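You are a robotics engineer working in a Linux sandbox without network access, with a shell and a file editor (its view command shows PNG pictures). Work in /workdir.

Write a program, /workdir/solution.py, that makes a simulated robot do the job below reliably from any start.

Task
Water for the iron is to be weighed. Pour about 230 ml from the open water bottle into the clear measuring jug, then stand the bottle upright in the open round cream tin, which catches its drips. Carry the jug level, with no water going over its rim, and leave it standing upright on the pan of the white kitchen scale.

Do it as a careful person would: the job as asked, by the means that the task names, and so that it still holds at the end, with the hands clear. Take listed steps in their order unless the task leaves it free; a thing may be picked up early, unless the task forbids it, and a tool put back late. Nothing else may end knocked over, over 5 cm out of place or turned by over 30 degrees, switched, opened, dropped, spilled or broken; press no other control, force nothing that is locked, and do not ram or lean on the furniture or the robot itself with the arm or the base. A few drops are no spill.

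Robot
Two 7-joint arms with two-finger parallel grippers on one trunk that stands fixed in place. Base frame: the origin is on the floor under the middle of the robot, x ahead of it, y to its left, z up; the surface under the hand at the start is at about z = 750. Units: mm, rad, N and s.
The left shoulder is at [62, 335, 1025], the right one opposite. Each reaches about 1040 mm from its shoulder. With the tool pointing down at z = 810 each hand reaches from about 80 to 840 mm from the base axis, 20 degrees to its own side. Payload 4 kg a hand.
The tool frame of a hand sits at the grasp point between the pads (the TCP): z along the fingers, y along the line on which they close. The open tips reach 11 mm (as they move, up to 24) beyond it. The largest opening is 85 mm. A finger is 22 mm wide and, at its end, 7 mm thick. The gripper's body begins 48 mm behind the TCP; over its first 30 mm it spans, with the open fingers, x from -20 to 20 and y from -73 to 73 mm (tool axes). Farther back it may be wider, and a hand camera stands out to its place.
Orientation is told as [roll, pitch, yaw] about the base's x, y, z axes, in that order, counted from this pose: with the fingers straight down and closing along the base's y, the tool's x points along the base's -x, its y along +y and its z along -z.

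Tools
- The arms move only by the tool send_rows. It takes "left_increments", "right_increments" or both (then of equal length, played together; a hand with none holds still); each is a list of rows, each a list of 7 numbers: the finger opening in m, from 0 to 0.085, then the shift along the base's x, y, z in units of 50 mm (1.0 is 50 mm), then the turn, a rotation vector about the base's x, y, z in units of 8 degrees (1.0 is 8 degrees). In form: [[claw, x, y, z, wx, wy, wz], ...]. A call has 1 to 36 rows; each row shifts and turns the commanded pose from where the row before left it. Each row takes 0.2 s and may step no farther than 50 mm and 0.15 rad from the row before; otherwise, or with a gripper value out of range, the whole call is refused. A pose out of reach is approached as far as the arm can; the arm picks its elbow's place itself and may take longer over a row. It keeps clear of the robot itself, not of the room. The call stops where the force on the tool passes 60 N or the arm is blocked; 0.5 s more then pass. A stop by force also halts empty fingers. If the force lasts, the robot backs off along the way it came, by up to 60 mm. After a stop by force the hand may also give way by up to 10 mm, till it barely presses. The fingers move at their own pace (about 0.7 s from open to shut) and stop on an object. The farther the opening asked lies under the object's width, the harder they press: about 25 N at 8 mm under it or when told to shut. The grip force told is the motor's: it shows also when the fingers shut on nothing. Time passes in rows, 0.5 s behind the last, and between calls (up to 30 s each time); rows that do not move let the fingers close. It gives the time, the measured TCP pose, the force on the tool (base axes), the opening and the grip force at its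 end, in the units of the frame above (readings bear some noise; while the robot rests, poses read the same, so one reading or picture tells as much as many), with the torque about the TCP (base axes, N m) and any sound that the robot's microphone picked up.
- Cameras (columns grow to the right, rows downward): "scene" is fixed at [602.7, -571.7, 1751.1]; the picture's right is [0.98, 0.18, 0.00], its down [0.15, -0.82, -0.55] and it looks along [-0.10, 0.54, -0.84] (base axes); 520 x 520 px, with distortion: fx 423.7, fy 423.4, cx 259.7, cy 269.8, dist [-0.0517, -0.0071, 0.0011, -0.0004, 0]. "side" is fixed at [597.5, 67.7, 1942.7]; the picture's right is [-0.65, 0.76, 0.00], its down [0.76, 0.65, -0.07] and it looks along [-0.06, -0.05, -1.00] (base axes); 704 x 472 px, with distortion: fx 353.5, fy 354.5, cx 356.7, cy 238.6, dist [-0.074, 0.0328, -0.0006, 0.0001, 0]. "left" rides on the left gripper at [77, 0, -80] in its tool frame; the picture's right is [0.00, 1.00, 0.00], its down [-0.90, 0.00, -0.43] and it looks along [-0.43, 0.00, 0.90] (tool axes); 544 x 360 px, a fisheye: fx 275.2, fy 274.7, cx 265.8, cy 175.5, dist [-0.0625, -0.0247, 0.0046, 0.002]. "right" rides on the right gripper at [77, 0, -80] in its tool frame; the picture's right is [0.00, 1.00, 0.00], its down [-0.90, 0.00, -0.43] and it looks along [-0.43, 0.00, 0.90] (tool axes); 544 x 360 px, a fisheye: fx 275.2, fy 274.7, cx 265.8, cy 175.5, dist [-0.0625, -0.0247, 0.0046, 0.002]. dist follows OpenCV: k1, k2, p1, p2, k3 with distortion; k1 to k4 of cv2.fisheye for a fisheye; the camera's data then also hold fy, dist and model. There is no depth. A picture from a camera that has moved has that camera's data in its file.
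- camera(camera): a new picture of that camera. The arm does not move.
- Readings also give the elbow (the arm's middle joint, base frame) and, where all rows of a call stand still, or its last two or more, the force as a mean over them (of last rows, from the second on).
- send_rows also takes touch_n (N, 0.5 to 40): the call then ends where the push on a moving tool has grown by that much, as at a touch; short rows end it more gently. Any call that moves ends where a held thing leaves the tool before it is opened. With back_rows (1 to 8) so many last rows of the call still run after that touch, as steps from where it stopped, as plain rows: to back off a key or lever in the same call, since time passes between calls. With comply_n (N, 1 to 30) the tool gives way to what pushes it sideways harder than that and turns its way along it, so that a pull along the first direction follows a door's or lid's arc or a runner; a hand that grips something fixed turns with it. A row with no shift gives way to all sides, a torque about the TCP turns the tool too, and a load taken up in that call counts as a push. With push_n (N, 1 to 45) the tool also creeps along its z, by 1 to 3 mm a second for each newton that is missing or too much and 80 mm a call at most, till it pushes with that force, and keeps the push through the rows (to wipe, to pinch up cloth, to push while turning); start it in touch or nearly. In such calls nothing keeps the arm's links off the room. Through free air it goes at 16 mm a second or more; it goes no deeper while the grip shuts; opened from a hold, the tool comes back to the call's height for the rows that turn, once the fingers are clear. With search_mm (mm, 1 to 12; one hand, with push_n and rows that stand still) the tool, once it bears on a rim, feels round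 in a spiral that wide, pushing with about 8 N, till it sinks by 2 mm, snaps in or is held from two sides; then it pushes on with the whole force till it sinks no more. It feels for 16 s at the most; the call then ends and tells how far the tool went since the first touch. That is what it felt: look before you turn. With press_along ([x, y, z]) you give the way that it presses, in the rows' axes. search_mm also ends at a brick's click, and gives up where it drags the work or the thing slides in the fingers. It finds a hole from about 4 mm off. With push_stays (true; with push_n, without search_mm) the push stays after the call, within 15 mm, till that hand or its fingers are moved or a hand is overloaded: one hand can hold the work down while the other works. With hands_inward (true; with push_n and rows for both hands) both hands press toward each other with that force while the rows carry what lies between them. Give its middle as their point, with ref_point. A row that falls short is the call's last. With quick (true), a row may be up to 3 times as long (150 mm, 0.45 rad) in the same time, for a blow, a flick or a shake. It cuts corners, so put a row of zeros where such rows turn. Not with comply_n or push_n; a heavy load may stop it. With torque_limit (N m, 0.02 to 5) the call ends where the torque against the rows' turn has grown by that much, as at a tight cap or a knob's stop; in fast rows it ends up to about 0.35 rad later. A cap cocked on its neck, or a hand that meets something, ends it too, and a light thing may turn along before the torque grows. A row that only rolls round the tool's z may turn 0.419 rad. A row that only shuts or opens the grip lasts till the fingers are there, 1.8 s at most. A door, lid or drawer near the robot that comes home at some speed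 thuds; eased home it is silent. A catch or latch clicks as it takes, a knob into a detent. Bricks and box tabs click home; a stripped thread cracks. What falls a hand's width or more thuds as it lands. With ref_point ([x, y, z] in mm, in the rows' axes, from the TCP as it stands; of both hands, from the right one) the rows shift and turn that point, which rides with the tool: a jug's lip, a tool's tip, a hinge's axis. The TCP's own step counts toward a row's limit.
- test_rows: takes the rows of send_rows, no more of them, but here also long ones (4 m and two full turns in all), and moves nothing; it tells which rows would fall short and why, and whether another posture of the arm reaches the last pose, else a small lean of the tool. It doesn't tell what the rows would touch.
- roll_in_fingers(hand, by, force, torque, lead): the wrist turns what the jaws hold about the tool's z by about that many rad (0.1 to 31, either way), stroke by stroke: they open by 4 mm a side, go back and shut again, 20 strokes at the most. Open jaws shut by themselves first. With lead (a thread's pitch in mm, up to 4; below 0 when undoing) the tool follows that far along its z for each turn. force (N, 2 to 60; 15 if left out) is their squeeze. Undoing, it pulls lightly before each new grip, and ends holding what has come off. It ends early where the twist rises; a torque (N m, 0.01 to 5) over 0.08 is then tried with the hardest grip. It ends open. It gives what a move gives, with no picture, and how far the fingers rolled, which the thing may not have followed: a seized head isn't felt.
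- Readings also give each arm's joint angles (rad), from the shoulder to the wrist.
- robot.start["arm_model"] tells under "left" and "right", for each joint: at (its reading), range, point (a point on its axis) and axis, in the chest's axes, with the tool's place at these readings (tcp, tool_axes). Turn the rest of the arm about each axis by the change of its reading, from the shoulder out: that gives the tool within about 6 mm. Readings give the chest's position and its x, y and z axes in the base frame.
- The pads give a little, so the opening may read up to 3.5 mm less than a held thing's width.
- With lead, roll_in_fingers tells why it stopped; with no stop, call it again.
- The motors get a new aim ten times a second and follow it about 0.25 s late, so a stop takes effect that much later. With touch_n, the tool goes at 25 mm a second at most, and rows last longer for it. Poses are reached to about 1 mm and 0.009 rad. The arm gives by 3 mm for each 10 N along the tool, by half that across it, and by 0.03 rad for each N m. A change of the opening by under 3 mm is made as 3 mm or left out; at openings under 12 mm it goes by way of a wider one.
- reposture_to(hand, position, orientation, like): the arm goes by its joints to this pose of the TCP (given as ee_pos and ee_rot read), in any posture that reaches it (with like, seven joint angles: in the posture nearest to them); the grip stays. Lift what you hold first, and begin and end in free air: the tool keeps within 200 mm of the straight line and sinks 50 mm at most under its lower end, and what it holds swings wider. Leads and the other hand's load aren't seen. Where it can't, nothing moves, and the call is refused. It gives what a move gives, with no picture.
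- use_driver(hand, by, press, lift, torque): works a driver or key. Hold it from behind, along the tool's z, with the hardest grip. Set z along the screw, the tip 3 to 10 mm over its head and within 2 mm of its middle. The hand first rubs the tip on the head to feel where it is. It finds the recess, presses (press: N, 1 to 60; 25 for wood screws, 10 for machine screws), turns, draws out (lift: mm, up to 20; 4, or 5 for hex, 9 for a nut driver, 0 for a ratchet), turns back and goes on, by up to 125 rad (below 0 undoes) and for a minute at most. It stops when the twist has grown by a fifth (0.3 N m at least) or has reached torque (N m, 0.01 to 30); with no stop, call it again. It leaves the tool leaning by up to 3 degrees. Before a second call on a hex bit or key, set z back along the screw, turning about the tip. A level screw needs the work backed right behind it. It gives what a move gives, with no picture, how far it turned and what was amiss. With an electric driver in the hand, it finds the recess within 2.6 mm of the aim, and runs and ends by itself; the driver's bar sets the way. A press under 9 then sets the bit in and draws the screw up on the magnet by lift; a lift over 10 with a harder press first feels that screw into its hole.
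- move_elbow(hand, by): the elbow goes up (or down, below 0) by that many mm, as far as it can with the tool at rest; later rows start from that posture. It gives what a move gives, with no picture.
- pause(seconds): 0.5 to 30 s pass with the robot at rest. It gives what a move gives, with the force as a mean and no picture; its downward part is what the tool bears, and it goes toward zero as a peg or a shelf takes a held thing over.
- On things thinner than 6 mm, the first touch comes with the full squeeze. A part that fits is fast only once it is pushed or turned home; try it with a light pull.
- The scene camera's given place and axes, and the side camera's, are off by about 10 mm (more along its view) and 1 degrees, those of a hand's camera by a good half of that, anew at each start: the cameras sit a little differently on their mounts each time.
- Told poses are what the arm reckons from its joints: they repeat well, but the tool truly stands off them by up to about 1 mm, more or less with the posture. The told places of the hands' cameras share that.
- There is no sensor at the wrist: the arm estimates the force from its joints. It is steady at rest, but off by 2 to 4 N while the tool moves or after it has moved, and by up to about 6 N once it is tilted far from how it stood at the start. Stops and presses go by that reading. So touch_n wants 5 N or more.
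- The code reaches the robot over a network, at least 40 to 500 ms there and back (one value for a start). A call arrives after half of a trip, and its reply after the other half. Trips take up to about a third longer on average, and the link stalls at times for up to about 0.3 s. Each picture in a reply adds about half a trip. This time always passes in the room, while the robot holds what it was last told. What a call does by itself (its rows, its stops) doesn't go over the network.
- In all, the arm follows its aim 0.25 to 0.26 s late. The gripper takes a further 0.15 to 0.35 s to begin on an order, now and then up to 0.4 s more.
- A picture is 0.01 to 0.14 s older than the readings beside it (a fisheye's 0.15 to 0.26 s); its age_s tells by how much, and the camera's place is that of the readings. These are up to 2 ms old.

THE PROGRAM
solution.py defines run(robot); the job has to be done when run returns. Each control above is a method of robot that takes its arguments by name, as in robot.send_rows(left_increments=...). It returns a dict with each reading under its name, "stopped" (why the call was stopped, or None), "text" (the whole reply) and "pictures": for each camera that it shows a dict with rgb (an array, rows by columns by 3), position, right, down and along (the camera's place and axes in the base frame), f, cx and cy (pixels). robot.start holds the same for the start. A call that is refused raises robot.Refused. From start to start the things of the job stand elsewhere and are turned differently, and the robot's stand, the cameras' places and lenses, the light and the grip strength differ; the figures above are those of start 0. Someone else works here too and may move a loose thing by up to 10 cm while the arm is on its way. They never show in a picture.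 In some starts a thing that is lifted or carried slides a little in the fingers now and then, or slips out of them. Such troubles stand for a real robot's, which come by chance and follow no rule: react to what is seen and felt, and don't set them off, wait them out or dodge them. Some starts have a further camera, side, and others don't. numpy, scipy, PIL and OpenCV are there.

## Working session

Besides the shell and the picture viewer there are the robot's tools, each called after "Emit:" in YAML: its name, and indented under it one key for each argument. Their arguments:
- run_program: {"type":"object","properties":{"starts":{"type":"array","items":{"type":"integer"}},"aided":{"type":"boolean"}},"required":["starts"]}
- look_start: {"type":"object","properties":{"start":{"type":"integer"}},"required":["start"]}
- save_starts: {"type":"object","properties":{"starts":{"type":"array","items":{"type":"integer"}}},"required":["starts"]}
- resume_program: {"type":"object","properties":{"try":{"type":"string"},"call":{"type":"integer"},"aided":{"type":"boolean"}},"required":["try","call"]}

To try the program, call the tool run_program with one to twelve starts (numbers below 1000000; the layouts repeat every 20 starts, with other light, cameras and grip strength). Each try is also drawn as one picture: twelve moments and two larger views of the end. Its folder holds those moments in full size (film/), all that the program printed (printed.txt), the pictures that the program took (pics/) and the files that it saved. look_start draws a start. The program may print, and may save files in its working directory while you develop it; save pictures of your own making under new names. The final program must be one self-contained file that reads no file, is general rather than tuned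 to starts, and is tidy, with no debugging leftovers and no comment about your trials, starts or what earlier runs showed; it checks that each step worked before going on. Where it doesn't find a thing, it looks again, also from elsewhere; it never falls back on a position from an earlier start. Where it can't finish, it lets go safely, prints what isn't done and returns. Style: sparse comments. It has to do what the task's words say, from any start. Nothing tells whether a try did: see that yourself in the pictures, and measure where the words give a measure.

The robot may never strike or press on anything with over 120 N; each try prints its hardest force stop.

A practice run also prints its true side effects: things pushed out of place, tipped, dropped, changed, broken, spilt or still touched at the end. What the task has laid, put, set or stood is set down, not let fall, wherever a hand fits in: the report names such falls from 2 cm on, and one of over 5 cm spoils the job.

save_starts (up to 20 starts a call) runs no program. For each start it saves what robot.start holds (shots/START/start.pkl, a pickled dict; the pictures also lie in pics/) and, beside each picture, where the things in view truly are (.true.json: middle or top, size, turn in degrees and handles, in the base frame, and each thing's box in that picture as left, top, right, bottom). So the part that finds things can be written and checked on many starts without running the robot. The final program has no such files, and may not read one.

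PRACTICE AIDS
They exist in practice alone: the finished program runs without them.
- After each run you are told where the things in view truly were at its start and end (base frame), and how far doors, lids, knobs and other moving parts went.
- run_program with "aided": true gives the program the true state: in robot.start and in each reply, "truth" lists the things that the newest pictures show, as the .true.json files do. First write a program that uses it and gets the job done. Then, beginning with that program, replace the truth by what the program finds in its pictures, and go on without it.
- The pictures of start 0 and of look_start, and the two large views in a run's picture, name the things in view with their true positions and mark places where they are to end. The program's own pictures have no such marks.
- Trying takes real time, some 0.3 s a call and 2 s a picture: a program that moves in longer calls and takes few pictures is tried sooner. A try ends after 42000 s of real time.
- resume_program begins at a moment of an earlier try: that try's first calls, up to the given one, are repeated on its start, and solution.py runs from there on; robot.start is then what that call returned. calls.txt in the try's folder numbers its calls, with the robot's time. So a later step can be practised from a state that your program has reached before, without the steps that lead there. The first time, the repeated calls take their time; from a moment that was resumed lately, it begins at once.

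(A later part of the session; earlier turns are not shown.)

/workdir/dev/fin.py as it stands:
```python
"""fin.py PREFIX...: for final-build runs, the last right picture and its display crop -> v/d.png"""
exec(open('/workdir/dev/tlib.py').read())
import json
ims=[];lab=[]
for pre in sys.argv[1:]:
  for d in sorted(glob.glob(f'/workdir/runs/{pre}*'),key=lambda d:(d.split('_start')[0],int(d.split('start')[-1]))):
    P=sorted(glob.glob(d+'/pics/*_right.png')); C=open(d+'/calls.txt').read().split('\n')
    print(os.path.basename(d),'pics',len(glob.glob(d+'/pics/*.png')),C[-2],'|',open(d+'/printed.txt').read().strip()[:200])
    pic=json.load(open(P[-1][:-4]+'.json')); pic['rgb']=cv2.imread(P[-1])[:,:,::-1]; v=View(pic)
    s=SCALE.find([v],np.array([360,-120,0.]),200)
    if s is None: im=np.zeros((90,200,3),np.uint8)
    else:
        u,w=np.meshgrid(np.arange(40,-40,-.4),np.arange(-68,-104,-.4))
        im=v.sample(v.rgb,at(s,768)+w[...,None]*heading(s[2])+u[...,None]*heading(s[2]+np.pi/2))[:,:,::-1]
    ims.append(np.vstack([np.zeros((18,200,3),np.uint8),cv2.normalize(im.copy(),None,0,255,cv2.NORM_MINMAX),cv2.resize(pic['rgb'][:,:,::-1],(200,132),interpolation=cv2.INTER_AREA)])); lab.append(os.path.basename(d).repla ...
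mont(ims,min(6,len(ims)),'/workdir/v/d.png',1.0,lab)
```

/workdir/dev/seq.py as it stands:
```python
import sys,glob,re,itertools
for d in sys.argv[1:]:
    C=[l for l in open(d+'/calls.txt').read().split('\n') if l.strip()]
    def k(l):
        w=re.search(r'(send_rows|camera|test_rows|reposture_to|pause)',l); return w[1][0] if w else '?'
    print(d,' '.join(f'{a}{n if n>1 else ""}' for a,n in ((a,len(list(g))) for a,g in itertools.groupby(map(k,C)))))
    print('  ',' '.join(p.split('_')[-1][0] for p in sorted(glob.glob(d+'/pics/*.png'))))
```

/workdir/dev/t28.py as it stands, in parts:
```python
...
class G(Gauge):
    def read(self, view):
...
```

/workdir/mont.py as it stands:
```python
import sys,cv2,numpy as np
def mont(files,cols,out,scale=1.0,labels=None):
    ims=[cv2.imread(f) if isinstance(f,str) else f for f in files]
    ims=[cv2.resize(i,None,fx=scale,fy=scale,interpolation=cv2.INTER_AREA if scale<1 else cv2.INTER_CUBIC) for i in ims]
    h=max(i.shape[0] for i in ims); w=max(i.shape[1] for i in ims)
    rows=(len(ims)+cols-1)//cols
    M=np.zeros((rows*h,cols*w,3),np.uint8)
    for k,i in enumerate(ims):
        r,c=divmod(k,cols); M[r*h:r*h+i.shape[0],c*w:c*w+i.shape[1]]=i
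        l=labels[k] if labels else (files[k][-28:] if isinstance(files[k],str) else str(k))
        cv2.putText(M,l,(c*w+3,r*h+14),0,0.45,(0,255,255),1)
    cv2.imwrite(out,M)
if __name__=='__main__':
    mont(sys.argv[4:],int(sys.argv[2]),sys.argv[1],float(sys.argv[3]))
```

Emit:
run_program:
  starts: [429,450,471,492,514,535,557,578,599,603,626,653]

```text
start 429: the program ran to its end; ended at 215 s after 106 calls; force stops 0; side effects: none; picture: runs/026_start429/film.png
truly, at the start (base frame, mm): water bottle middle [516.0, 217.0, 856.0], turned -24.0 degrees; measuring jug middle [283.0, 102.0, 822.0], turned 21.0 degrees; button tin top [971.0, 132.0, 754.0], turned 151.0 degrees; kitchen scale pan top [328.0, -170.0, 768.0], turned -90.0 degrees; kitchen scale middle [310.0, -170.0, 759.0], turned -90.0 degrees; top dotted square middle [566.0, -143.0, 755.0], its own corners [[428.0, -56.0, 754.0], [460.0, -257.0, 755.0], [700.0, -232.0, 755.0], [679.0, -25.0, 753.0]], 100% lying open; dotted square middle [567.0, -145.0, 754.0], its own corners [[430.0, -57.0, 753.0], [460.0, -261.0, 754.0], [701.0, -237.0, 754.0], [678.0, -26.0, 752.0]], 100% lying open; dotted square middle [565.0, -137.0, 753.0], its own corners [[444.0, -35.0, 752.0], [463.0, -263.0, 754.0], [700.0, -238.0, 753.0], [653.0, -14.0, 752.0]], 100% lying open; dotted square middle [567.0, -147.0, 753.0], its own corners [[429.0, -55.0, 751.0], [460.0, -267.0, 753.0], [702.0, -241.0, 753.0], [678.0, -25.0, 751.0]], 100% lying open; dotted square middle [565.0, -138.0, 752.0], its own corners [[444.0, -34.0, 751.0], [467.0, -269.0, 752.0], [703.0, -238.0, 752.0], [648.0, -11.0, 751.0]], 100% lying open; dotted square middle [566.0, -148.0, 752.0], its own corners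 [[429.0, -57.0, 751.0], [458.0, -271.0, 752.0], [698.0, -240.0, 751.0], [677.0, -26.0, 751.0]], 100% lying open; dotted square middle [565.0, -134.0, 751.0], its own corners [[443.0, -30.0, 750.0], [466.0, -265.0, 751.0], [702.0, -233.0, 751.0], [651.0, -8.0, 750.0]], 100% lying open; kitchen scale tare button middle [224.0, -225.0, 769.0], slid to -0.0 (shut 0.0, open 2.0)
truly, at the end (base frame, mm): water bottle middle [946.0, 139.0, 860.0], turned 63.0 degrees; measuring jug middle [340.0, -167.0, 840.0], turned 24.0 degrees; button tin top [971.0, 132.0, 754.0], turned 151.0 degrees; kitchen scale pan top [328.0, -170.0, 768.0], turned -90.0 degrees; kitchen scale middle [310.0, -170.0, 759.0], turned -90.0 degrees; kitchen scale tare button middle [224.0, -225.0, 769.0], slid to -0.0 (shut 0.0, open 2.0); top dotted square middle [566.0, -143.0, 755.0], its own corners [[428.0, -56.0, 754.0], [460.0, -257.0, 755.0], [700.0, -232.0, 755.0], [679.0, -25.0, 753.0]], 100% lying open; dotted square middle [567.0, -145.0, 754.0], its own corners [[430.0, -57.0, 753.0], [460.0, -261.0, 754.0], [701.0, -237.0, 754.0], [678.0, -26.0, 752.0]], 100% lying open; dotted square middle [566.0, -148.0, 752.0], its own corners [[429.0, -57.0, 751.0], [458.0, -271.0, 752.0], [698.0, -240.0, 751.0], [677.0, -26.0, 751.0]], 100% lying open; dotted square middle [565.0, -137.0, 753.0], its own corners [[444.0, -35.0, 752.0], [463.0, -263.0, 754.0], [700.0, -238.0, 753.0], [653.0, -14.0, 752.0]], 100% lying open; dotted square middle [567.0, -147.0, 753.0], its own corners [[429.0, -55.0, 751.0], [460.0, -267.0, 753.0], [702.0, -241.0, 753.0], [678.0, -25.0, 751.0]], 100% lying open; dotted square middle [565.0, -138.0, 752.0], its own corners [[444.0, -34.0, 751.0], [467.0, -269.0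, 752.0], [703.0, -238.0, 752.0], [648.0, -11.0, 751.0]], 100% lying open; dotted square middle [566.0, -147.0, 750.0], its own corners [[431.0, -54.0, 750.0], [456.0, -269.0, 750.0], [701.0, -242.0, 750.0], [676.0, -24.0, 750.0]], 100% lying open; dotted square middle [565.0, -134.0, 751.0], its own corners [[443.0, -30.0, 750.0], [466.0, -265.0, 751.0], [702.0, -233.0, 751.0], [651.0, -8.0, 750.0]], 100% lying open; iron filler flap middle [436.0, -579.0, 840.0], turned to -0.0 degrees (shut 0.0, open 100.0); lid middle [620.0, 200.0, 756.0], turned -90.0 degrees
truly, parts that move: kitchen scale tare button slides from 0 (shut) to 2 (open) mm: -0 at the start, -0 to -0 on the way, -0 at the end; iron steam knob turns from 0 (shut) to 90 (open) degrees: 0 at the start, 0 to 0 on the way, 0 at the end; iron filler flap turns from 0 (shut) to 100 (open) degrees: -0 at the start, -0 to -0 on the way, -0 at the end; iron spray button slides from 0 (shut) to 5 (open) mm: -0 at the start, -0 to -0 on the way, -0 at the end
Done, with about 242 ml in the jug.

start 450: the program ran to its end; ended at 209 s after 115 calls; force stops 0; side effects: none; picture: runs/026_start450/film.png
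truly, at the start (base frame, mm): water bottle middle [551.0, 196.0, 856.0], turned 9.0 degrees; measuring jug middle [340.0, 255.0, 822.0], turned 65.0 degrees; button tin top [1013.0, 297.0, 754.0], turned -131.0 degrees; kitchen scale pan top [328.0, -20.0, 768.0], turned -90.0 degrees; kitchen scale middle [310.0, -20.0, 759.0], turned -90.0 degrees; kitchen scale tare button middle [224.0, -75.0, 769.0], slid to -0.0 (shut 0.0, open 2.0); top dotted square middle [566.0, 7.0, 755.0], its own corners [[428.0, 94.0, 754.0], [460.0, -107.0, 755.0], [700.0, -82.0, 755.0], [679.0, 125.0, 753.0]], 100% lying open; dotted square middle [565.0, 13.0, 753.0], its own corners [[444.0, 115.0, 752.0], [463.0, -113.0, 754.0], [700.0, -88.0, 753.0], [653.0, 136.0, 752.0]], 100% lying open; dotted square middle [567.0, 5.0, 754.0], its own corners [[430.0, 93.0, 753.0], [460.0, -111.0, 754.0], [701.0, -87.0, 754.0], [678.0, 124.0, 752.0]], 100% lying open; dotted square middle [565.0, 12.0, 752.0], its own corners [[444.0, 116.0, 751.0], [467.0, -119.0, 752.0], [703.0, -88.0, 752.0], [648.0, 139.0, 751.0]], 100% lying open; dotted square middle [567.0, 3.0, 753.0], its own corners [[429.0, 95.0, 751.0], [460.0, -117.0, 753.0], [702.0, -91.0, 753.0], [678.0, 125.0, 751.0]], 100% lying open; dotted square middle [566.0, 2.0, 752.0], its own corners [[429.0, 93.0, 751.0], [458.0, -121.0, 752.0], [698.0, -90.0, 751.0], [677.0, 124.0, 751.0]], 100% lying open; dotted square middle [565.0, 16.0, 751.0], its own corners [[443.0, 120.0, 750.0], [466.0, -115.0, 751.0], [702.0, -83.0, 751.0], [651.0, 142.0, 750.0]], 100% lying open; dotted square middle [566.0, 3.0, 750.0], its own corners [[431.0, 96.0, 750.0], [457.0, -119.0, 750.0], [701.0, -92.0, 750.0], [676.0, 126.0, 750.0]], 100%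 lying open
truly, at the end (base frame, mm): water bottle middle [980.0, 298.0, 860.0], turned 95.0 degrees; measuring jug middle [333.0, -8.0, 840.0], turned 64.0 degrees; button tin top [1013.0, 297.0, 754.0], turned -131.0 degrees; kitchen scale pan top [328.0, -20.0, 768.0], turned -90.0 degrees; kitchen scale middle [310.0, -20.0, 759.0], turned -90.0 degrees; kitchen scale tare button middle [224.0, -75.0, 769.0], slid to -0.0 (shut 0.0, open 2.0); top dotted square middle [566.0, 7.0, 755.0], its own corners [[428.0, 94.0, 754.0], [460.0, -107.0, 755.0], [700.0, -82.0, 755.0], [679.0, 125.0, 753.0]], 100% lying open; dotted square middle [567.0, 5.0, 754.0], its own corners [[430.0, 93.0, 753.0], [460.0, -111.0, 754.0], [701.0, -87.0, 754.0], [678.0, 124.0, 752.0]], 100% lying open; dotted square middle [565.0, 13.0, 753.0], its own corners [[444.0, 115.0, 752.0], [463.0, -113.0, 754.0], [700.0, -88.0, 753.0], [653.0, 136.0, 752.0]], 100% lying open; dotted square middle [566.0, 2.0, 752.0], its own corners [[429.0, 93.0, 751.0], [458.0, -121.0, 752.0], [698.0, -90.0, 751.0], [677.0, 124.0, 751.0]], 100% lying open; dotted square middle [567.0, 3.0, 753.0], its own corners [[429.0, 95.0, 751.0], [460.0, -117.0, 753.0], [702.0, -91.0, 753.0], [678.0, 125.0, 751.0]], 100% lying open; dotted square middle [565.0, 12.0, 752.0], its own corners [[444.0, 116.0, 751.0], [467.0, -119.0, 752.0], [703.0, -88.0, 752.0], [648.0, 139.0, 751.0]], 100% lying open; dotted square middle [566.0, 3.0, 750.0], its own corners [[431.0, 96.0, 750.0], [457.0, -119.0, 750.0], [701.0, -92.0, 750.0], [676.0, 126.0, 750.0]], 100% lying open; lid middle [620.0, 350.0, 756.0], turned -90.0 degrees; dotted square middle [565.0, 16.0, 751.0], its own corners [[443.0, 120.0, 750.0], [466.0, -115.0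, 751.0], [702.0, -83.0, 751.0], [651.0, 142.0, 750.0]], 100% lying open
truly, parts that move: kitchen scale tare button slides from 0 (shut) to 2 (open) mm: -0 at the start, -0 to -0 on the way, -0 at the end; iron filler flap turns from 0 (shut) to 100 (open) degrees: -0 at the start, -0 to -0 on the way, -0 at the end; iron steam knob turns from 0 (shut) to 90 (open) degrees: 0 at the start, 0 to 0 on the way, 0 at the end; iron spray button slides from 0 (shut) to 5 (open) mm: -0 at the start, -0 to -0 on the way, -0 at the end; iron steam button slides from 0 (shut) to 5 (open) mm: -0 at the start, -0 to -0 on the way, -0 at the end
Done, with about 224 ml in the jug.

start 471: the program ran to its end; ended at 216 s after 115 calls; force stops 0; side effects: none; picture: runs/026_start471/film.png
truly, at the start (base frame, mm): water bottle middle [547.0, 38.0, 856.0], turned 66.0 degrees; measuring jug middle [384.0, 135.0, 822.0], turned -127.0 degrees; button tin top [974.0, 132.0, 754.0], turned 111.0 degrees; kitchen scale pan top [378.0, -170.0, 768.0], turned -90.0 degrees; kitchen scale middle [360.0, -170.0, 759.0], turned -90.0 degrees; kitchen scale tare button middle [274.0, -225.0, 769.0], slid to -0.0 (shut 0.0, open 2.0)
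truly, at the end (base frame, mm): water bottle middle [962.0, 132.0, 860.0], turned 154.0 degrees; measuring jug middle [368.0, -181.0, 840.0], turned -128.0 degrees; button tin top [974.0, 132.0, 754.0], turned 111.0 degrees; kitchen scale pan top [378.0, -170.0, 768.0], turned -90.0 degrees; kitchen scale middle [360.0, -170.0, 759.0], turned -90.0 degrees; kitchen scale tare button middle [274.0, -225.0, 769.0], slid to -0.0 (shut 0.0, open 2.0)
truly, parts that move: kitchen scale tare button slides from 0 (shut) to 2 (open) mm: -0 at the start, -0 to -0 on the way, -0 at the end
Done, with about 233 ml in the jug.

start 492: the program ran to its end; ended at 212 s after 106 calls; force stops 0; side effects: none; picture: runs/026_start492/film.png
truly, at the start (base frame, mm): water bottle middle [627.0, 125.0, 856.0], turned -60.0 degrees; measuring jug middle [399.0, 171.0, 822.0], turned -28.0 degrees; button tin top [838.0, 169.0, 754.0], turned -76.0 degrees; kitchen scale pan top [328.0, -120.0, 768.0], turned -90.0 degrees; top dotted square middle [566.0, -93.0, 755.0], its own corners [[428.0, -6.0, 754.0], [460.0, -207.0, 755.0], [700.0, -182.0, 755.0], [679.0, 25.0, 753.0]], 100% lying open; dotted square middle [565.0, -87.0, 753.0], its own corners [[444.0, 15.0, 752.0], [463.0, -213.0, 754.0], [700.0, -188.0, 753.0], [653.0, 36.0, 752.0]], 100% lying open; dotted square middle [567.0, -95.0, 754.0], its own corners [[430.0, -7.0, 753.0], [460.0, -211.0, 754.0], [701.0, -187.0, 754.0], [678.0, 24.0, 752.0]], 100% lying open; dotted square middle [565.0, -88.0, 752.0], its own corners [[444.0, 16.0, 751.0], [467.0, -219.0, 752.0], [703.0, -188.0, 752.0], [648.0, 39.0, 751.0]], 100% lying open; dotted square middle [567.0, -97.0, 753.0],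 its own corners [[429.0, -5.0, 751.0], [460.0, -217.0, 753.0], [702.0, -191.0, 753.0], [678.0, 25.0, 751.0]], 100% lying open; dotted square middle [565.0, -84.0, 751.0], its own corners [[443.0, 20.0, 750.0], [466.0, -215.0, 751.0], [702.0, -183.0, 751.0], [651.0, 42.0, 750.0]], 100% lying open; dotted square middle [566.0, -98.0, 752.0], its own corners [[429.0, -7.0, 751.0], [458.0, -221.0, 752.0], [698.0, -190.0, 751.0], [677.0, 24.0, 751.0]], 100% lying open; dotted square middle [566.0, -97.0, 750.0], its own corners [[431.0, -4.0, 750.0], [456.0, -219.0, 750.0], [701.0, -192.0, 750.0], [676.0, 26.0, 750.0]], 100% lying open; kitchen scale middle [310.0, -120.0, 759.0], turned -90.0 degrees
truly, at the end (base frame, mm): water bottle middle [832.0, 173.0, 860.0], turned 15.0 degrees; measuring jug middle [340.0, -131.0, 840.0], turned -33.0 degrees; button tin top [838.0, 169.0, 754.0], turned -76.0 degrees; kitchen scale pan top [328.0, -120.0, 768.0], turned -90.0 degrees; kitchen scale tare button middle [224.0, -175.0, 769.0], slid to -0.0 (shut 0.0, open 2.0); kitchen scale middle [310.0, -120.0, 759.0], turned -90.0 degrees; lid middle [620.0, 250.0, 756.0], turned -90.0 degrees
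truly, parts that move: kitchen scale tare button slides from 0 (shut) to 2 (open) mm: -0 at the start, -0 to -0 on the way, -0 at the end; iron filler flap turns from 0 (shut) to 100 (open) degrees: -0 at the start, -0 to -0 on the way, -0 at the end; iron steam knob turns from 0 (shut) to 90 (open) degrees: 0 at the start, 0 to 0 on the way, 0 at the end; iron spray button slides from 0 (shut) to 5 (open) mm: -0 at the start, -0 to -0 on the way, -0 at the end
Done, with about 226 ml in the jug.

start 514: the program ran to its end; ended at 203 s after 106 calls; force stops 0; side effects: none; picture: runs/026_start514/film.png
truly, at the start (base frame, mm): water bottle middle [541.0, 142.0, 856.0], turned -109.0 degrees; measuring jug middle [392.0, 110.0, 822.0], turned 96.0 degrees; button tin top [846.0, 105.0, 754.0], turned 161.0 degrees; kitchen scale pan top [328.0, -220.0, 768.0], turned -90.0 degrees; top dotted square middle [566.0, -193.0, 755.0], its own corners [[428.0, -106.0, 754.0], [460.0, -307.0, 755.0], [700.0, -282.0, 755.0], [679.0, -75.0, 753.0]], 100% lying open; dotted square middle [565.0, -187.0, 753.0], its own corners [[444.0, -85.0, 752.0], [463.0, -313.0, 754.0], [700.0, -288.0, 753.0], [653.0, -64.0, 752.0]], 100% lying open; kitchen scale middle [310.0, -220.0, 759.0], turned -90.0 degrees; dotted square middle [567.0, -195.0, 754.0], its own corners [[430.0, -107.0, 753.0], [460.0, -311.0, 754.0], [701.0, -287.0, 754.0], [678.0, -76.0, 752.0]], 100% lying open; dotted square middle [565.0, -188.0, 752.0], its own corners [[444.0, -84.0, 751.0], [467.0, -319.0, 752.0], [703.0, -288.0, 752.0], [648.0, -61.0, 751.0]], 100% lying open; dotted square middle [565.0, -184.0, 751.0], its own corners [[443.0, -80.0, 750.0], [466.0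, -315.0, 751.0], [702.0, -283.0, 751.0], [651.0, -58.0, 750.0]], 100% lying open; dotted square middle [567.0, -197.0, 753.0], its own corners [[429.0, -105.0, 751.0], [460.0, -317.0, 753.0], [702.0, -291.0, 753.0], [678.0, -75.0, 751.0]], 100% lying open; dotted square middle [566.0, -198.0, 752.0], its own corners [[429.0, -107.0, 751.0], [458.0, -321.0, 752.0], [698.0, -290.0, 751.0], [677.0, -76.0, 751.0]], 100% lying open; kitchen scale tare button middle [224.0, -275.0, 769.0], slid to -0.0 (shut 0.0, open 2.0)
truly, at the end (base frame, mm): water bottle middle [826.0, 117.0, 860.0], turned -31.0 degrees; measuring jug middle [327.0, -204.0, 840.0], turned 91.0 degrees; button tin top [846.0, 105.0, 754.0], turned 161.0 degrees; kitchen scale pan top [328.0, -220.0, 768.0], turned -90.0 degrees; kitchen scale tare button middle [224.0, -275.0, 769.0], slid to -0.0 (shut 0.0, open 2.0); kitchen scale middle [310.0, -220.0, 759.0], turned -90.0 degrees
truly, parts that move: kitchen scale tare button slides from 0 (shut) to 2 (open) mm: -0 at the start, -0 to -0 on the way, -0 at the end; iron steam knob turns from 0 (shut) to 90 (open) degrees: 0 at the start, 0 to 0 on the way, 0 at the end; iron filler flap turns from 0 (shut) to 100 (open) degrees: -0 at the start, -0 to -0 on the way, -0 at the end; iron spray button slides from 0 (shut) to 5 (open) mm: -0 at the start, -0 to -0 on the way, -0 at the end
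Done, with about 224 ml in the jug.

start 535: the program ran to its end; ended at 246 s after 189 calls; force stops 0; side effects: none; picture: runs/026_start535/film.png
truly, at the start (base frame, mm): water bottle middle [583.0, 162.0, 856.0], turned 77.0 degrees; measuring jug middle [330.0, 13.0, 822.0], turned 12.0 degrees; button tin top [891.0, 85.0, 754.0], turned -37.0 degrees; kitchen scale pan top [378.0, -220.0, 768.0], turned -90.0 degrees; kitchen scale middle [360.0, -220.0, 759.0], turned -90.0 degrees; kitchen scale tare button middle [274.0, -275.0, 769.0], slid to -0.0 (shut 0.0, open 2.0); top dotted square middle [616.0, -193.0, 755.0], its own corners [[478.0, -106.0, 754.0], [510.0, -307.0, 755.0], [750.0, -282.0, 755.0], [729.0, -75.0, 753.0]], 100% lying open; dotted square middle [615.0, -187.0, 753.0], its own corners [[494.0, -85.0, 752.0], [513.0, -313.0, 754.0], [750.0, -288.0, 753.0], [703.0, -64.0, 752.0]], 100% lying open; dotted square middle [617.0, -195.0, 754.0], its own corners [[480.0, -107.0, 753.0], [510.0, -311.0, 754.0], [751.0, -287.0, 754.0], [728.0, -76.0, 752.0]], 100% lying open; dotted square middle [615.0, -188.0, 752.0], its own corners [[494.0, -84.0, 751.0], [517.0, -319.0, 752.0], [753.0, -288.0, 752.0], [698.0, -61.0, 751.0]], 100% lying open; dotted square middle [615.0, -184.0, 751.0], its own corners [[493.0, -80.0, 750.0], [516.0, -315.0, 751.0], [752.0, -283.0, 751.0], [701.0, -58.0, 750.0]], 100% lying open; dotted square middle [617.0, -197.0, 753.0], its own corners [[479.0, -105.0, 751.0], [510.0, -317.0, 753.0], [752.0, -291.0, 753.0], [728.0, -75.0, 751.0]], 100% lying open; dotted square middle [616.0, -198.0, 752.0], its own corners [[479.0, -107.0, 751.0], [508.0, -321.0, 752.0], [748.0, -290.0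, 751.0], [727.0, -76.0, 751.0]], 100% lying open; dotted square middle [616.0, -197.0, 750.0], its own corners [[481.0, -104.0, 750.0], [506.0, -319.0, 750.0], [751.0, -292.0, 750.0], [726.0, -74.0, 750.0]], 100% lying open
truly, at the end (base frame, mm): water bottle middle [596.0, 159.0, 856.0], turned 78.0 degrees; measuring jug middle [330.0, 13.0, 822.0], turned 12.0 degrees; button tin top [891.0, 85.0, 754.0], turned -37.0 degrees; kitchen scale pan top [378.0, -220.0, 768.0], turned -90.0 degrees; kitchen scale middle [360.0, -220.0, 759.0], turned -90.0 degrees; kitchen scale tare button middle [274.0, -275.0, 769.0], slid to -0.0 (shut 0.0, open 2.0); top dotted square middle [616.0, -193.0, 755.0], its own corners [[478.0, -106.0, 754.0], [510.0, -307.0, 755.0], [750.0, -282.0, 755.0], [729.0, -75.0, 753.0]], 100% lying open; dotted square middle [617.0, -195.0, 754.0], its own corners [[480.0, -107.0, 753.0], [510.0, -311.0, 754.0], [751.0, -287.0, 754.0], [728.0, -76.0, 752.0]], 100% lying open; dotted square middle [615.0, -187.0, 753.0], its own corners [[494.0, -85.0, 752.0], [513.0, -313.0, 754.0], [750.0, -288.0, 753.0], [703.0, -64.0, 752.0]], 100% lying open; dotted square middle [617.0, -197.0, 753.0], its own corners [[479.0, -105.0, 751.0], [510.0, -317.0, 753.0], [752.0, -291.0, 753.0], [728.0, -75.0, 751.0]], 100% lying open; dotted square middle [616.0, -198.0, 752.0], its own corners [[479.0, -107.0, 751.0], [508.0, -321.0, 752.0], [748.0, -290.0, 751.0], [727.0, -76.0, 751.0]], 100% lying open; dotted square middle [615.0, -188.0, 752.0], its own corners [[494.0, -84.0, 751.0], [517.0, -319.0, 752.0], [753.0, -288.0, 752.0], [698.0, -61.0, 751.0]], 100% lying open; dotted square middle [615.0, -184.0, 751.0], its own corners [[493.0, -80.0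, 750.0], [516.0, -315.0, 751.0], [752.0, -283.0, 751.0], [701.0, -58.0, 750.0]], 100% lying open; dotted square middle [616.0, -197.0, 750.0], its own corners [[481.0, -104.0, 750.0], [506.0, -319.0, 750.0], [751.0, -292.0, 750.0], [726.0, -74.0, 750.0]], 100% lying open
truly, parts that move: kitchen scale tare button slides from 0 (shut) to 2 (open) mm: -0 at the start, -0 to -0 on the way, -0 at the end
Stopped: the bottle is not between the fingers. Not done: pouring the water; standing the bottle in the tin; putting the jug on the scale.

start 557: the program ran to its end; ended at 230 s after 115 calls; force stops 0; side effects: none; picture: runs/026_start557/film.png
truly, at the start (base frame, mm): water bottle middle [577.0, 89.0, 856.0], turned -137.0 degrees; measuring jug middle [411.0, 156.0, 822.0], turned -63.0 degrees; button tin top [957.0, 131.0, 754.0], turned 54.0 degrees; kitchen scale pan top [328.0, -170.0, 768.0], turned -90.0 degrees; kitchen scale middle [310.0, -170.0, 759.0], turned -90.0 degrees; kitchen scale tare button middle [224.0, -225.0, 769.0], slid to -0.0 (shut 0.0, open 2.0); lid middle [620.0, 200.0, 756.0], turned -90.0 degrees
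truly, at the end (base frame, mm): water bottle middle [949.0, 131.0, 860.0], turned -55.0 degrees; measuring jug middle [334.0, -184.0, 840.0], turned -59.0 degrees; button tin top [957.0, 131.0, 754.0], turned 54.0 degrees; kitchen scale pan top [328.0, -170.0, 768.0], turned -90.0 degrees; kitchen scale tare button middle [224.0, -225.0, 769.0], slid to -0.0 (shut 0.0, open 2.0); kitchen scale middle [310.0, -170.0, 759.0], turned -90.0 degrees; lid middle [620.0, 200.0, 756.0], turned -90.0 degrees
truly, parts that move: kitchen scale tare button slides from 0 (shut) to 2 (open) mm: -0 at the start, -0 to -0 on the way, -0 at the end; iron steam knob turns from 0 (shut) to 90 (open) degrees: 0 at the start, 0 to 0 on the way, 0 at the end; iron filler flap turns from 0 (shut) to 100 (open) degrees: -0 at the start, -0 to -0 on the way, -0 at the end; iron spray button slides from 0 (shut) to 5 (open) mm: -0 at the start, -0 to -0 on the way, -0 at the end
Done, with about 224 ml in the jug.

start 578: the program ran to its end; ended at 217 s after 105 calls; force stops 0; side effects: water bottle broken; picture: runs/026_start578/film.png
truly, at the start (base frame, mm): water bottle middle [649.0, 169.0, 856.0], turned -84.0 degrees; measuring jug middle [401.0, 170.0, 822.0], turned 120.0 degrees; button tin top [970.0, 177.0, 754.0], turned 145.0 degrees; kitchen scale pan top [378.0, -120.0, 768.0], turned -90.0 degrees; kitchen scale middle [360.0, -120.0, 759.0], turned -90.0 degrees; kitchen scale tare button middle [274.0, -175.0, 769.0], slid to -0.0 (shut 0.0, open 2.0)
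truly, at the end (base frame, mm): water bottle middle [962.0, 179.0, 860.0], turned -5.0 degrees; measuring jug middle [370.0, -109.0, 840.0], turned 118.0 degrees; button tin top [970.0, 177.0, 754.0], turned 145.0 degrees; kitchen scale pan top [378.0, -120.0, 768.0], turned -90.0 degrees; kitchen scale tare button middle [274.0, -175.0, 769.0], slid to -0.0 (shut 0.0, open 2.0); kitchen scale middle [360.0, -120.0, 759.0], turned -90.0 degrees; lid middle [670.0, 250.0, 756.0], turned -90.0 degrees
truly, parts that move: kitchen scale tare button slides from 0 (shut) to 2 (open) mm: -0 at the start, -0 to -0 on the way, -0 at the end; iron filler flap turns from 0 (shut) to 100 (open) degrees: -0 at the start, -0 to -0 on the way, -0 at the end; iron steam knob turns from 0 (shut) to 90 (open) degrees: 0 at the start, 0 to 0 on the way, 0 at the end; iron spray button slides from 0 (shut) to 5 (open) mm: -0 at the start, -0 to -0 on the way, -0 at the end
Done, with about 221 ml in the jug.

start 599: the program ran to its end; ended at 222 s after 105 calls; force stops 0; side effects: none; picture: runs/026_start599/film.png
truly, at the start (base frame, mm): water bottle middle [752.0, 42.0, 856.0], turned 136.0 degrees; measuring jug middle [502.0, 111.0, 822.0], turned -136.0 degrees; button tin top [972.0, 149.0, 754.0], turned -127.0 degrees; kitchen scale pan top [428.0, -170.0, 768.0], turned -90.0 degrees; kitchen scale tare button middle [324.0, -225.0, 769.0], slid to -0.0 (shut 0.0, open 2.0); kitchen scale middle [410.0, -170.0, 759.0], turned -90.0 degrees
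truly, at the end (base frame, mm): water bottle middle [967.0, 152.0, 860.0], turned -147.0 degrees; measuring jug middle [417.0, -182.0, 840.0], turned -134.0 degrees; button tin top [972.0, 149.0, 754.0], turned -127.0 degrees; kitchen scale pan top [428.0, -170.0, 768.0], turned -90.0 degrees; kitchen scale middle [410.0, -170.0, 759.0], turned -90.0 degrees; kitchen scale tare button middle [324.0, -225.0, 769.0], slid to -0.0 (shut 0.0, open 2.0); top dotted square middle [666.0, -143.0, 755.0], its own corners [[528.0, -56.0, 754.0], [560.0, -257.0, 755.0], [800.0, -232.0, 755.0], [779.0, -25.0, 753.0]], 100% lying open; dotted square middle [667.0, -145.0, 754.0], its own corners [[530.0, -57.0, 753.0], [560.0, -261.0, 754.0], [801.0, -237.0, 754.0], [778.0, -26.0, 752.0]], 100% lying open; dotted square middle [665.0, -137.0, 753.0], its own corners [[544.0, -35.0, 752.0], [563.0, -263.0, 754.0], [800.0, -238.0, 753.0], [753.0, -14.0, 752.0]], 100% lying open; dotted square middle [666.0, -148.0, 752.0], its own corners [[529.0, -57.0, 751.0], [558.0, -271.0, 752.0], [798.0, -240.0, 751.0], [777.0, -26.0, 751.0]], 100% lying open; dotted square middle [667.0, -147.0, 753.0], its own corners [[529.0, -55.0, 751.0], [560.0, -267.0, 753.0], [802.0, -241.0, 753.0], [778.0, -25.0, 751.0]], 100% lying open; dotted square middle [665.0, -138.0, 752.0], its own corners [[544.0, -34.0, 751.0], [567.0, -269.0, 752.0], [803.0, -238.0, 752.0], [748.0, -11.0, 751.0]], 100% lying open; dotted square middle [666.0, -147.0, 750.0], its own corners [[531.0, -54.0, 750.0], [556.0, -269.0, 750.0], [801.0, -242.0, 750.0], [776.0, -24.0, 750.0]], 100% lying open; dotted square middle [665.0, -134.0, 751.0], its own corners [[543.0, -30.0, 750.0], [566.0, -265.0, 751.0], [802.0, -233.0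, 751.0], [751.0, -8.0, 750.0]], 100% lying open
truly, parts that move: kitchen scale tare button slides from 0 (shut) to 2 (open) mm: -0 at the start, -0 to -0 on the way, -0 at the end; iron filler flap turns from 0 (shut) to 100 (open) degrees: -0 at the start, -0 to -0 on the way, -0 at the end; iron steam knob turns from 0 (shut) to 90 (open) degrees: 0 at the start, 0 to 0 on the way, 0 at the end
Done, with about 224 ml in the jug.

start 603: the program ran to its end; ended at 213 s after 126 calls; force stops 0; side effects: none; picture: runs/026_start603/film.png
truly, at the start (base frame, mm): water bottle middle [539.0, -14.0, 856.0], turned -106.0 degrees; measuring jug middle [310.0, 108.0, 822.0], turned 106.0 degrees; button tin top [926.0, 88.0, 754.0], turned -58.0 degrees; kitchen scale pan top [328.0, -220.0, 768.0], turned -90.0 degrees; kitchen scale middle [310.0, -220.0, 759.0], turned -90.0 degrees; top dotted square middle [566.0, -193.0, 755.0], its own corners [[428.0, -106.0, 754.0], [460.0, -307.0, 755.0], [700.0, -282.0, 755.0], [679.0, -75.0, 753.0]], 100% lying open; dotted square middle [565.0, -187.0, 753.0], its own corners [[444.0, -85.0, 752.0], [463.0, -313.0, 754.0], [700.0, -288.0, 753.0], [653.0, -64.0, 752.0]], 100% lying open; dotted square middle [567.0, -195.0, 754.0], its own corners [[430.0, -107.0, 753.0], [460.0, -311.0, 754.0], [701.0, -287.0, 754.0], [678.0, -76.0, 752.0]], 100% lying open; dotted square middle [565.0, -188.0, 752.0], its own corners [[444.0, -84.0, 751.0], [467.0, -319.0, 752.0], [703.0, -288.0, 752.0], [648.0, -61.0, 751.0]], 100% lying open; dotted square middle [565.0, -184.0, 751.0], its own corners [[443.0, -80.0, 750.0], [466.0, -315.0, 751.0], [702.0, -283.0, 751.0], [651.0, -58.0,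 750.0]], 100% lying open; dotted square middle [567.0, -197.0, 753.0], its own corners [[429.0, -105.0, 751.0], [460.0, -317.0, 753.0], [702.0, -291.0, 753.0], [678.0, -75.0, 751.0]], 100% lying open; dotted square middle [566.0, -198.0, 752.0], its own corners [[429.0, -107.0, 751.0], [458.0, -321.0, 752.0], [698.0, -290.0, 751.0], [677.0, -76.0, 751.0]], 100% lying open; lid middle [620.0, 150.0, 756.0], turned -90.0 degrees; kitchen scale tare button middle [224.0, -275.0, 769.0], slid to -0.0 (shut 0.0, open 2.0)
truly, at the end (base frame, mm): water bottle middle [909.0, 91.0, 860.0], turned -31.0 degrees; measuring jug middle [326.0, -208.0, 840.0], turned 102.0 degrees; kitchen scale pan top [328.0, -220.0, 768.0], turned -90.0 degrees; kitchen scale tare button middle [224.0, -275.0, 769.0], slid to -0.0 (shut 0.0, open 2.0); kitchen scale middle [310.0, -220.0, 759.0], turned -90.0 degrees
truly, parts that move: kitchen scale tare button slides from 0 (shut) to 2 (open) mm: -0 at the start, -0 to -0 on the way, -0 at the end; iron steam knob turns from 0 (shut) to 90 (open) degrees: 0 at the start, 0 to 0 on the way, 0 at the end; iron filler flap turns from 0 (shut) to 100 (open) degrees: -0 at the start, -0 to -0 on the way, -0 at the end
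Done, with about 231 ml in the jug.

start 626: the program ran to its end; ended at 289 s after 126 calls; force stops 0; side effects: none; picture: runs/026_start626/film.png
truly, at the start (base frame, mm): water bottle middle [597.0, 62.0, 856.0], turned -8.0 degrees; measuring jug middle [339.0, 167.0, 822.0], turned 19.0 degrees; button tin top [969.0, 133.0, 754.0], turned -52.0 degrees; kitchen scale pan top [378.0, -170.0, 768.0], turned -90.0 degrees; kitchen scale middle [360.0, -170.0, 759.0], turned -90.0 degrees; kitchen scale tare button middle [274.0, -225.0, 769.0], slid to -0.0 (shut 0.0, open 2.0)
truly, at the end (base frame, mm): water bottle middle [961.0, 134.0, 860.0], turned 66.0 degrees; measuring jug middle [393.0, -166.0, 840.0], turned 21.0 degrees; button tin top [969.0, 133.0, 754.0], turned -52.0 degrees; kitchen scale pan top [378.0, -170.0, 768.0], turned -90.0 degrees; kitchen scale middle [360.0, -170.0, 759.0], turned -90.0 degrees; kitchen scale tare button middle [274.0, -225.0, 769.0], slid to -0.0 (shut 0.0, open 2.0); top dotted square middle [616.0, -143.0, 755.0], its own corners [[478.0, -56.0, 754.0], [510.0, -257.0, 755.0], [750.0, -232.0, 755.0], [729.0, -25.0, 753.0]], 100% lying open; dotted square middle [617.0, -145.0, 754.0], its own corners [[480.0, -57.0, 753.0], [510.0, -261.0, 754.0], [751.0, -237.0, 754.0], [728.0, -26.0, 752.0]], 100% lying open; dotted square middle [616.0, -148.0, 752.0], its own corners [[479.0, -57.0, 751.0], [508.0, -271.0, 752.0], [748.0, -240.0, 751.0], [727.0, -26.0, 751.0]], 100% lying open; dotted square middle [615.0, -137.0, 753.0], its own corners [[494.0, -35.0, 752.0], [513.0, -263.0, 754.0], [750.0, -238.0, 753.0], [703.0, -14.0, 752.0]], 100% lying open; dotted square middle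 [617.0, -147.0, 753.0], its own corners [[479.0, -55.0, 751.0], [510.0, -267.0, 753.0], [752.0, -241.0, 753.0], [728.0, -25.0, 751.0]], 100% lying open; dotted square middle [615.0, -138.0, 752.0], its own corners [[494.0, -34.0, 751.0], [517.0, -269.0, 752.0], [753.0, -238.0, 752.0], [698.0, -11.0, 751.0]], 100% lying open; dotted square middle [616.0, -147.0, 750.0], its own corners [[481.0, -54.0, 750.0], [506.0, -269.0, 750.0], [751.0, -242.0, 750.0], [726.0, -24.0, 750.0]], 100% lying open; dotted square middle [615.0, -134.0, 751.0], its own corners [[493.0, -30.0, 750.0], [516.0, -265.0, 751.0], [752.0, -233.0, 751.0], [701.0, -8.0, 750.0]], 100% lying open; iron filler flap middle [486.0, -579.0, 840.0], turned to -0.0 degrees (shut 0.0, open 100.0)
truly, parts that move: kitchen scale tare button slides from 0 (shut) to 2 (open) mm: -0 at the start, -0 to -0 on the way, -0 at the end; iron filler flap turns from 0 (shut) to 100 (open) degrees: -0 at the start, -0 to -0 on the way, -0 at the end; iron steam knob turns from 0 (shut) to 90 (open) degrees: 0 at the start, 0 to 0 on the way, 0 at the end
Done, with about 226 ml in the jug.

start 653: the program ran to its end; ended at 218 s after 105 calls; force stops 0; side effects: none; picture: runs/026_start653/film.png
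truly, at the start (base frame, mm): water bottle middle [586.0, 62.0, 856.0], turned -13.0 degrees; measuring jug middle [450.0, 98.0, 822.0], turned -75.0 degrees; button tin top [940.0, 118.0, 754.0], turned -85.0 degrees; kitchen scale pan top [378.0, -170.0, 768.0], turned -90.0 degrees; kitchen scale middle [360.0, -170.0, 759.0], turned -90.0 degrees; kitchen scale tare button middle [274.0, -225.0, 769.0], slid to -0.0 (shut 0.0, open 2.0)
truly, at the end (base frame, mm): water bottle middle [926.0, 120.0, 860.0], turned 91.0 degrees; measuring jug middle [380.0, -186.0, 840.0], turned -80.0 degrees; button tin top [940.0, 118.0, 754.0], turned -85.0 degrees; kitchen scale pan top [378.0, -170.0, 768.0], turned -90.0 degrees; kitchen scale tare button middle [274.0, -225.0, 769.0], slid to -0.0 (shut 0.0, open 2.0); kitchen scale middle [360.0, -170.0, 759.0], turned -90.0 degrees
truly, parts that move: kitchen scale tare button slides from 0 (shut) to 2 (open) mm: -0 at the start, -0 to -0 on the way, -0 at the end; iron filler flap turns from 0 (shut) to 100 (open) degrees: -0 at the start, -0 to -0 on the way, -0 at the end
Done, with about 221 ml in the jug.
```

```bash
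cd /workdir; python3 dev/seq.py runs/026_start535 runs/026_start578 runs/026_start603 runs/026_start626; ls runs/026_start578 runs/026_start578/film; cd dev; python3 fin.py 026 | cut -c1-100
```

```text
runs/026_start535 r c r c t s c t s c t s c t s c t s c t s t s c s c s2 c s3 t s c t s c t s c s c s2 c s3 t s c t s c t s c s c s2 c s3 t s c t s c t s c s c s2 c s3 t s c t s c t s c s c s2 c s3 t s c t s c t s c s c s2 c s3 t s c t s c t s c s c s2 c s3 t s c t s c t s c s c s2 c s3 t s c t s c t s c s c s2 c s3 t s c t s c t s c s c s2 c s4 r s r
   l r s s r l l l r r r l l l l l l l l l l l l l l l l l l l l l l l l l l l l l l l l l l l l l l l l l l l l l l l l
runs/026_start578 r c r c t s c t s c t s c t s c t s c t s t s c s c s2 c s c t s c t s t s c s c2 s c2 s p c2 s p c2 s p c2 s p c p c p c p c s t s c2 t s c2 s5 c2 s r t s c t s c s c s6 c s4 c s
   l r s s r l l l r r r l l l l r l l r r l r l r l r l r r r r r l l r l r r r r r r
runs/026_start603 r c r c t s c t s c t s c t s c t s c t s t s c s c s2 c s c s5 t s c t s c t s c s c s2 c s c t s c t s t s c s c2 s c2 s p c2 s p c2 s p c2 s p c p c p c p c s t s c2 t s c2 s5 c2 s r t s c t s c s c s6 c s4 c s
   l r s s r l l l r r r l l l l l l l l l l r l l r r l r l r l r l r r r r r l l r l r r r r r r
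runs/026_start626 r c r c t s c t s c t s c t s c t s c t s t s c s c s2 c s c t s c t s t s c s c2 s3 t s c t s c t s c t s t s c s c2 s c2 s p c2 s p c2 s p c2 s p c p c p c p c s t s c2 t s2 c2 s5 c2 s r t s c t s c s c s6 c s4 c s
   l r s s r l l l r r r l l l l r l l r r r r l l r r l r l r l r l r r r r r l l r l r r r r r r
runs/026_start578:
calls.txt
film
film.png
pics
printed.txt
solution.py

runs/026_start578/film:
00_0s.png
01_24s.png
02_37s.png
03_65s.png
04_82s.png
05_99s.png
06_124s.png
07_139s.png
08_160s.png
09_181s.png
10_205s.png
11_217s.png
026_start429 pics 42 106 215.4 s send_rows | Done, with about 242 ml in the jug.
026_start450 pics 47 115 208.9 s send_rows | Done, with about 224 ml in the jug.
026_start471 pics 47 115 216.2 s send_rows | Done, with about 233 ml in the jug.
026_start492 pics 42 106 211.5 s send_rows | Done, with about 226 ml in the jug.
026_start514 pics 42 106 203.2 s send_rows | Done, with about 224 ml in the jug.
026_start535 pics 59 189 245.6 s reposture_to | Stopped: the bottle is not between the fingers. Not 
026_start557 pics 47 115 230.0 s send_rows | Done, with about 224 ml in the jug.
026_start578 pics 42 105 217.3 s send_rows | Done, with about 221 ml in the jug.
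026_start599 pics 42 105 222.3 s send_rows | Done, with about 224 ml in the jug.
026_start603 pics 48 126 212.9 s send_rows | Done, with about 231 ml in the jug.
026_start626 pics 48 126 288.8 s send_rows | Done, with about 226 ml in the jug.
026_start653 pics 42 105 217.8 s send_rows | Done, with about 221 ml in the jug.
```

View /workdir/v/d.png

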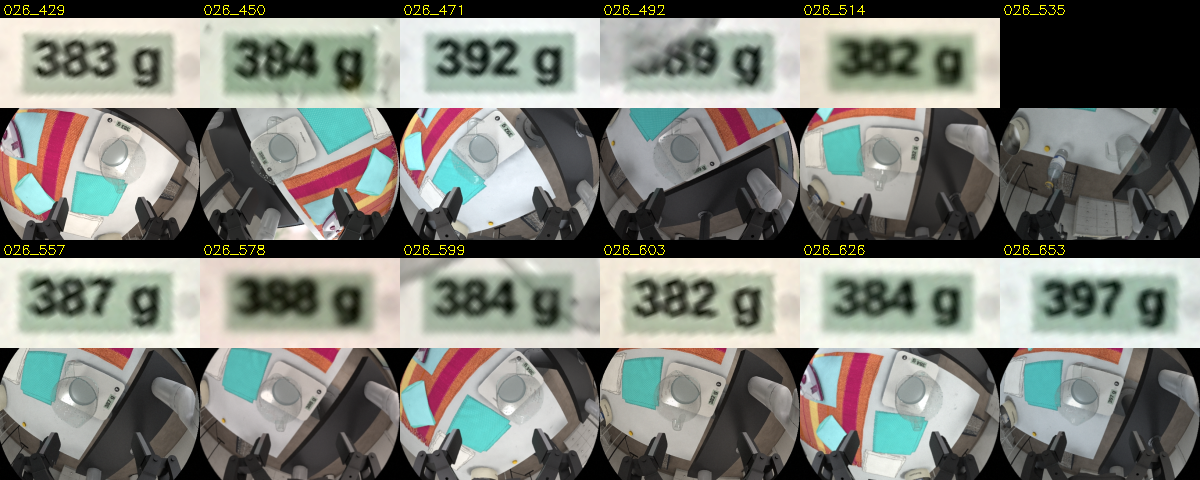

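View /workdir/runs/026_start578/film.png

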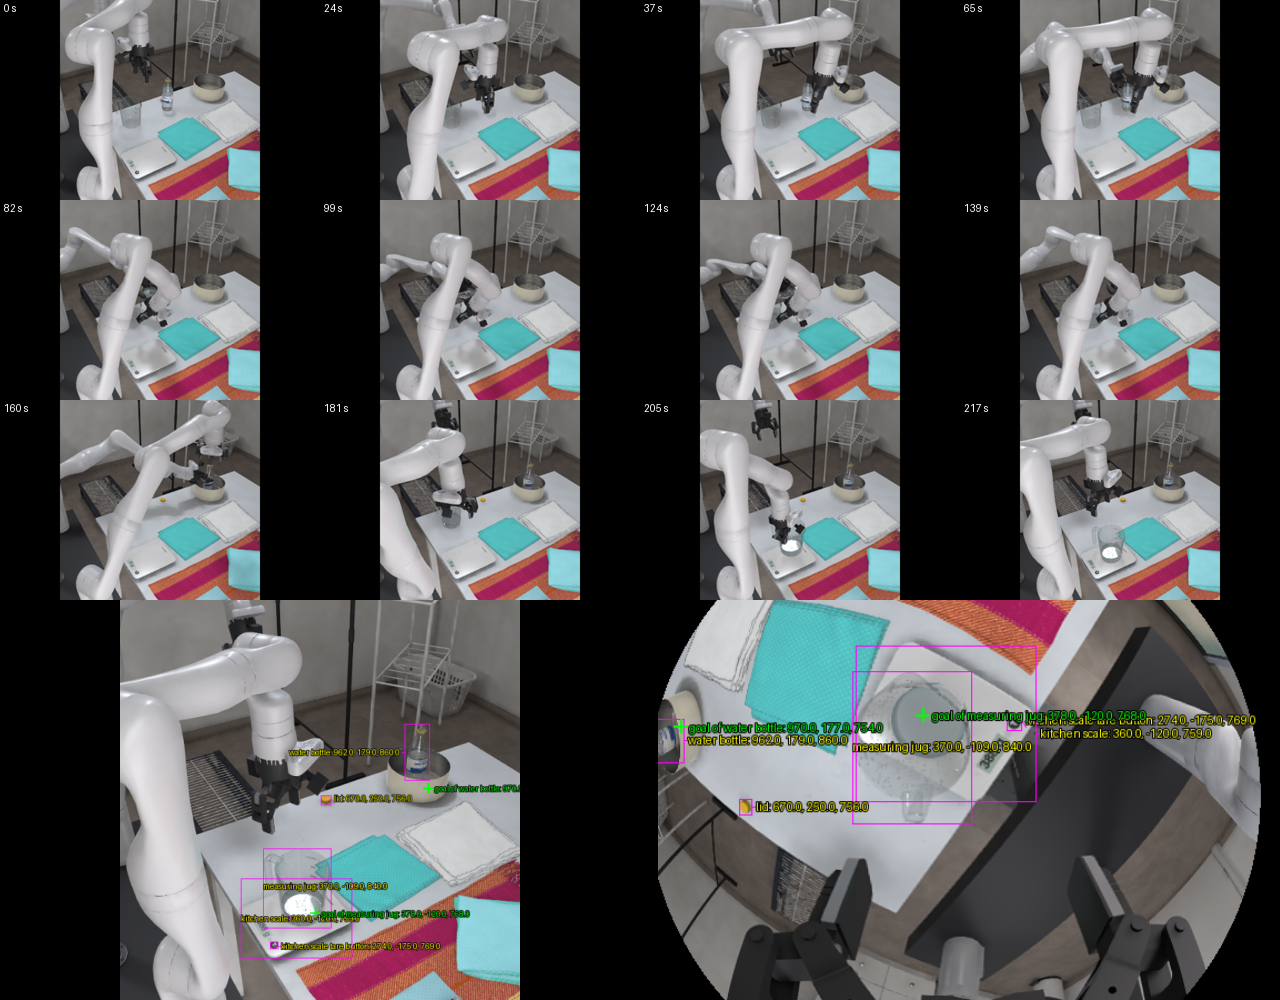

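```bash
cd /workdir; sed -n 22,34p runs/026_start578/calls.txt | tr '\n' ';'; echo; sed -n 22,34p runs/026_start535/calls.txt | tr '\n' ';'; ls runs/026_start535/pics/*.png | sed -n 10,20p | xargs -n1 basename | tr '\n' ' '; cd dev; cat > t30.py <<'E'
exec(open('tlib.py').read())
ims=[];lab=[]
for n,idx in (('026_start535',(11,12,13,18)),('026_start578',(13,14))):
    P=sorted(glob.glob(f'/workdir/runs/{n}/pics/*.png'))
    for i in idx: ims.append(cv2.imread(P[i])); lab.append(n[-3:]+' '+os.path.basename(P[i]))
mont(ims,2,'/workdir/v/a.png',1.0,lab)
E
python3 t30.py; grep -h "grip<\|grip " ../runs/0{12,13,14,25}*/moves.txt | grep -o "left .*w5[0-9.]*/[0-9.]*" | grep -o "w5.*" | tr '\n' ' '
```

```text
22 58.9 s test_rows;23 60.6 s send_rows;24 60.7 s camera;25 63.0 s send_rows;26 63.2 s camera;27 65.1 s send_rows;28 67.6 s send_rows;29 67.8 s camera;30 69.5 s send_rows;31 69.6 s camera;32 69.8 s test_rows;33 72.8 s send_rows;34 73.0 s camera;
22 45.6 s test_rows;23 47.1 s send_rows;24 47.2 s camera;25 49.5 s send_rows;26 49.7 s camera;27 51.8 s send_rows;28 54.4 s send_rows;29 54.5 s camera;30 56.7 s send_rows;31 58.8 s send_rows;32 60.0 s send_rows;33 60.2 s test_rows;34 61.6 s send_rows;018_right.png 022_right.png 028_left.png 030_left.png 034_left.png 041_left.png 045_left.png 048_left.png 051_left.png 054_left.png 062_left.png w56.0/14.7 w56.1/20.1 w56.6/16.7 w56.8/16.6 w56.3/15.9 w56.3/15.2 w53.6/16.7 w57.4/19.5 w56.7/19.2 w57.0/12.8 w56.5/18.1 w53.6/16.3 w54.9/17.4 w58.0/18.5 w54.4/15.8 w54.1/14.9 w54.1/14.7 w54.4/16.5 w54.4/16.3 w54.4/17.0 w57.3/20.4 w56.4/14.9 w54.0/17.8 w54.0/16.5 w57.5/18.7 w55.7/19.0 w54.3/17.8 w54.1/16.8 w54.4/15.7 w56.8/25.8 
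```

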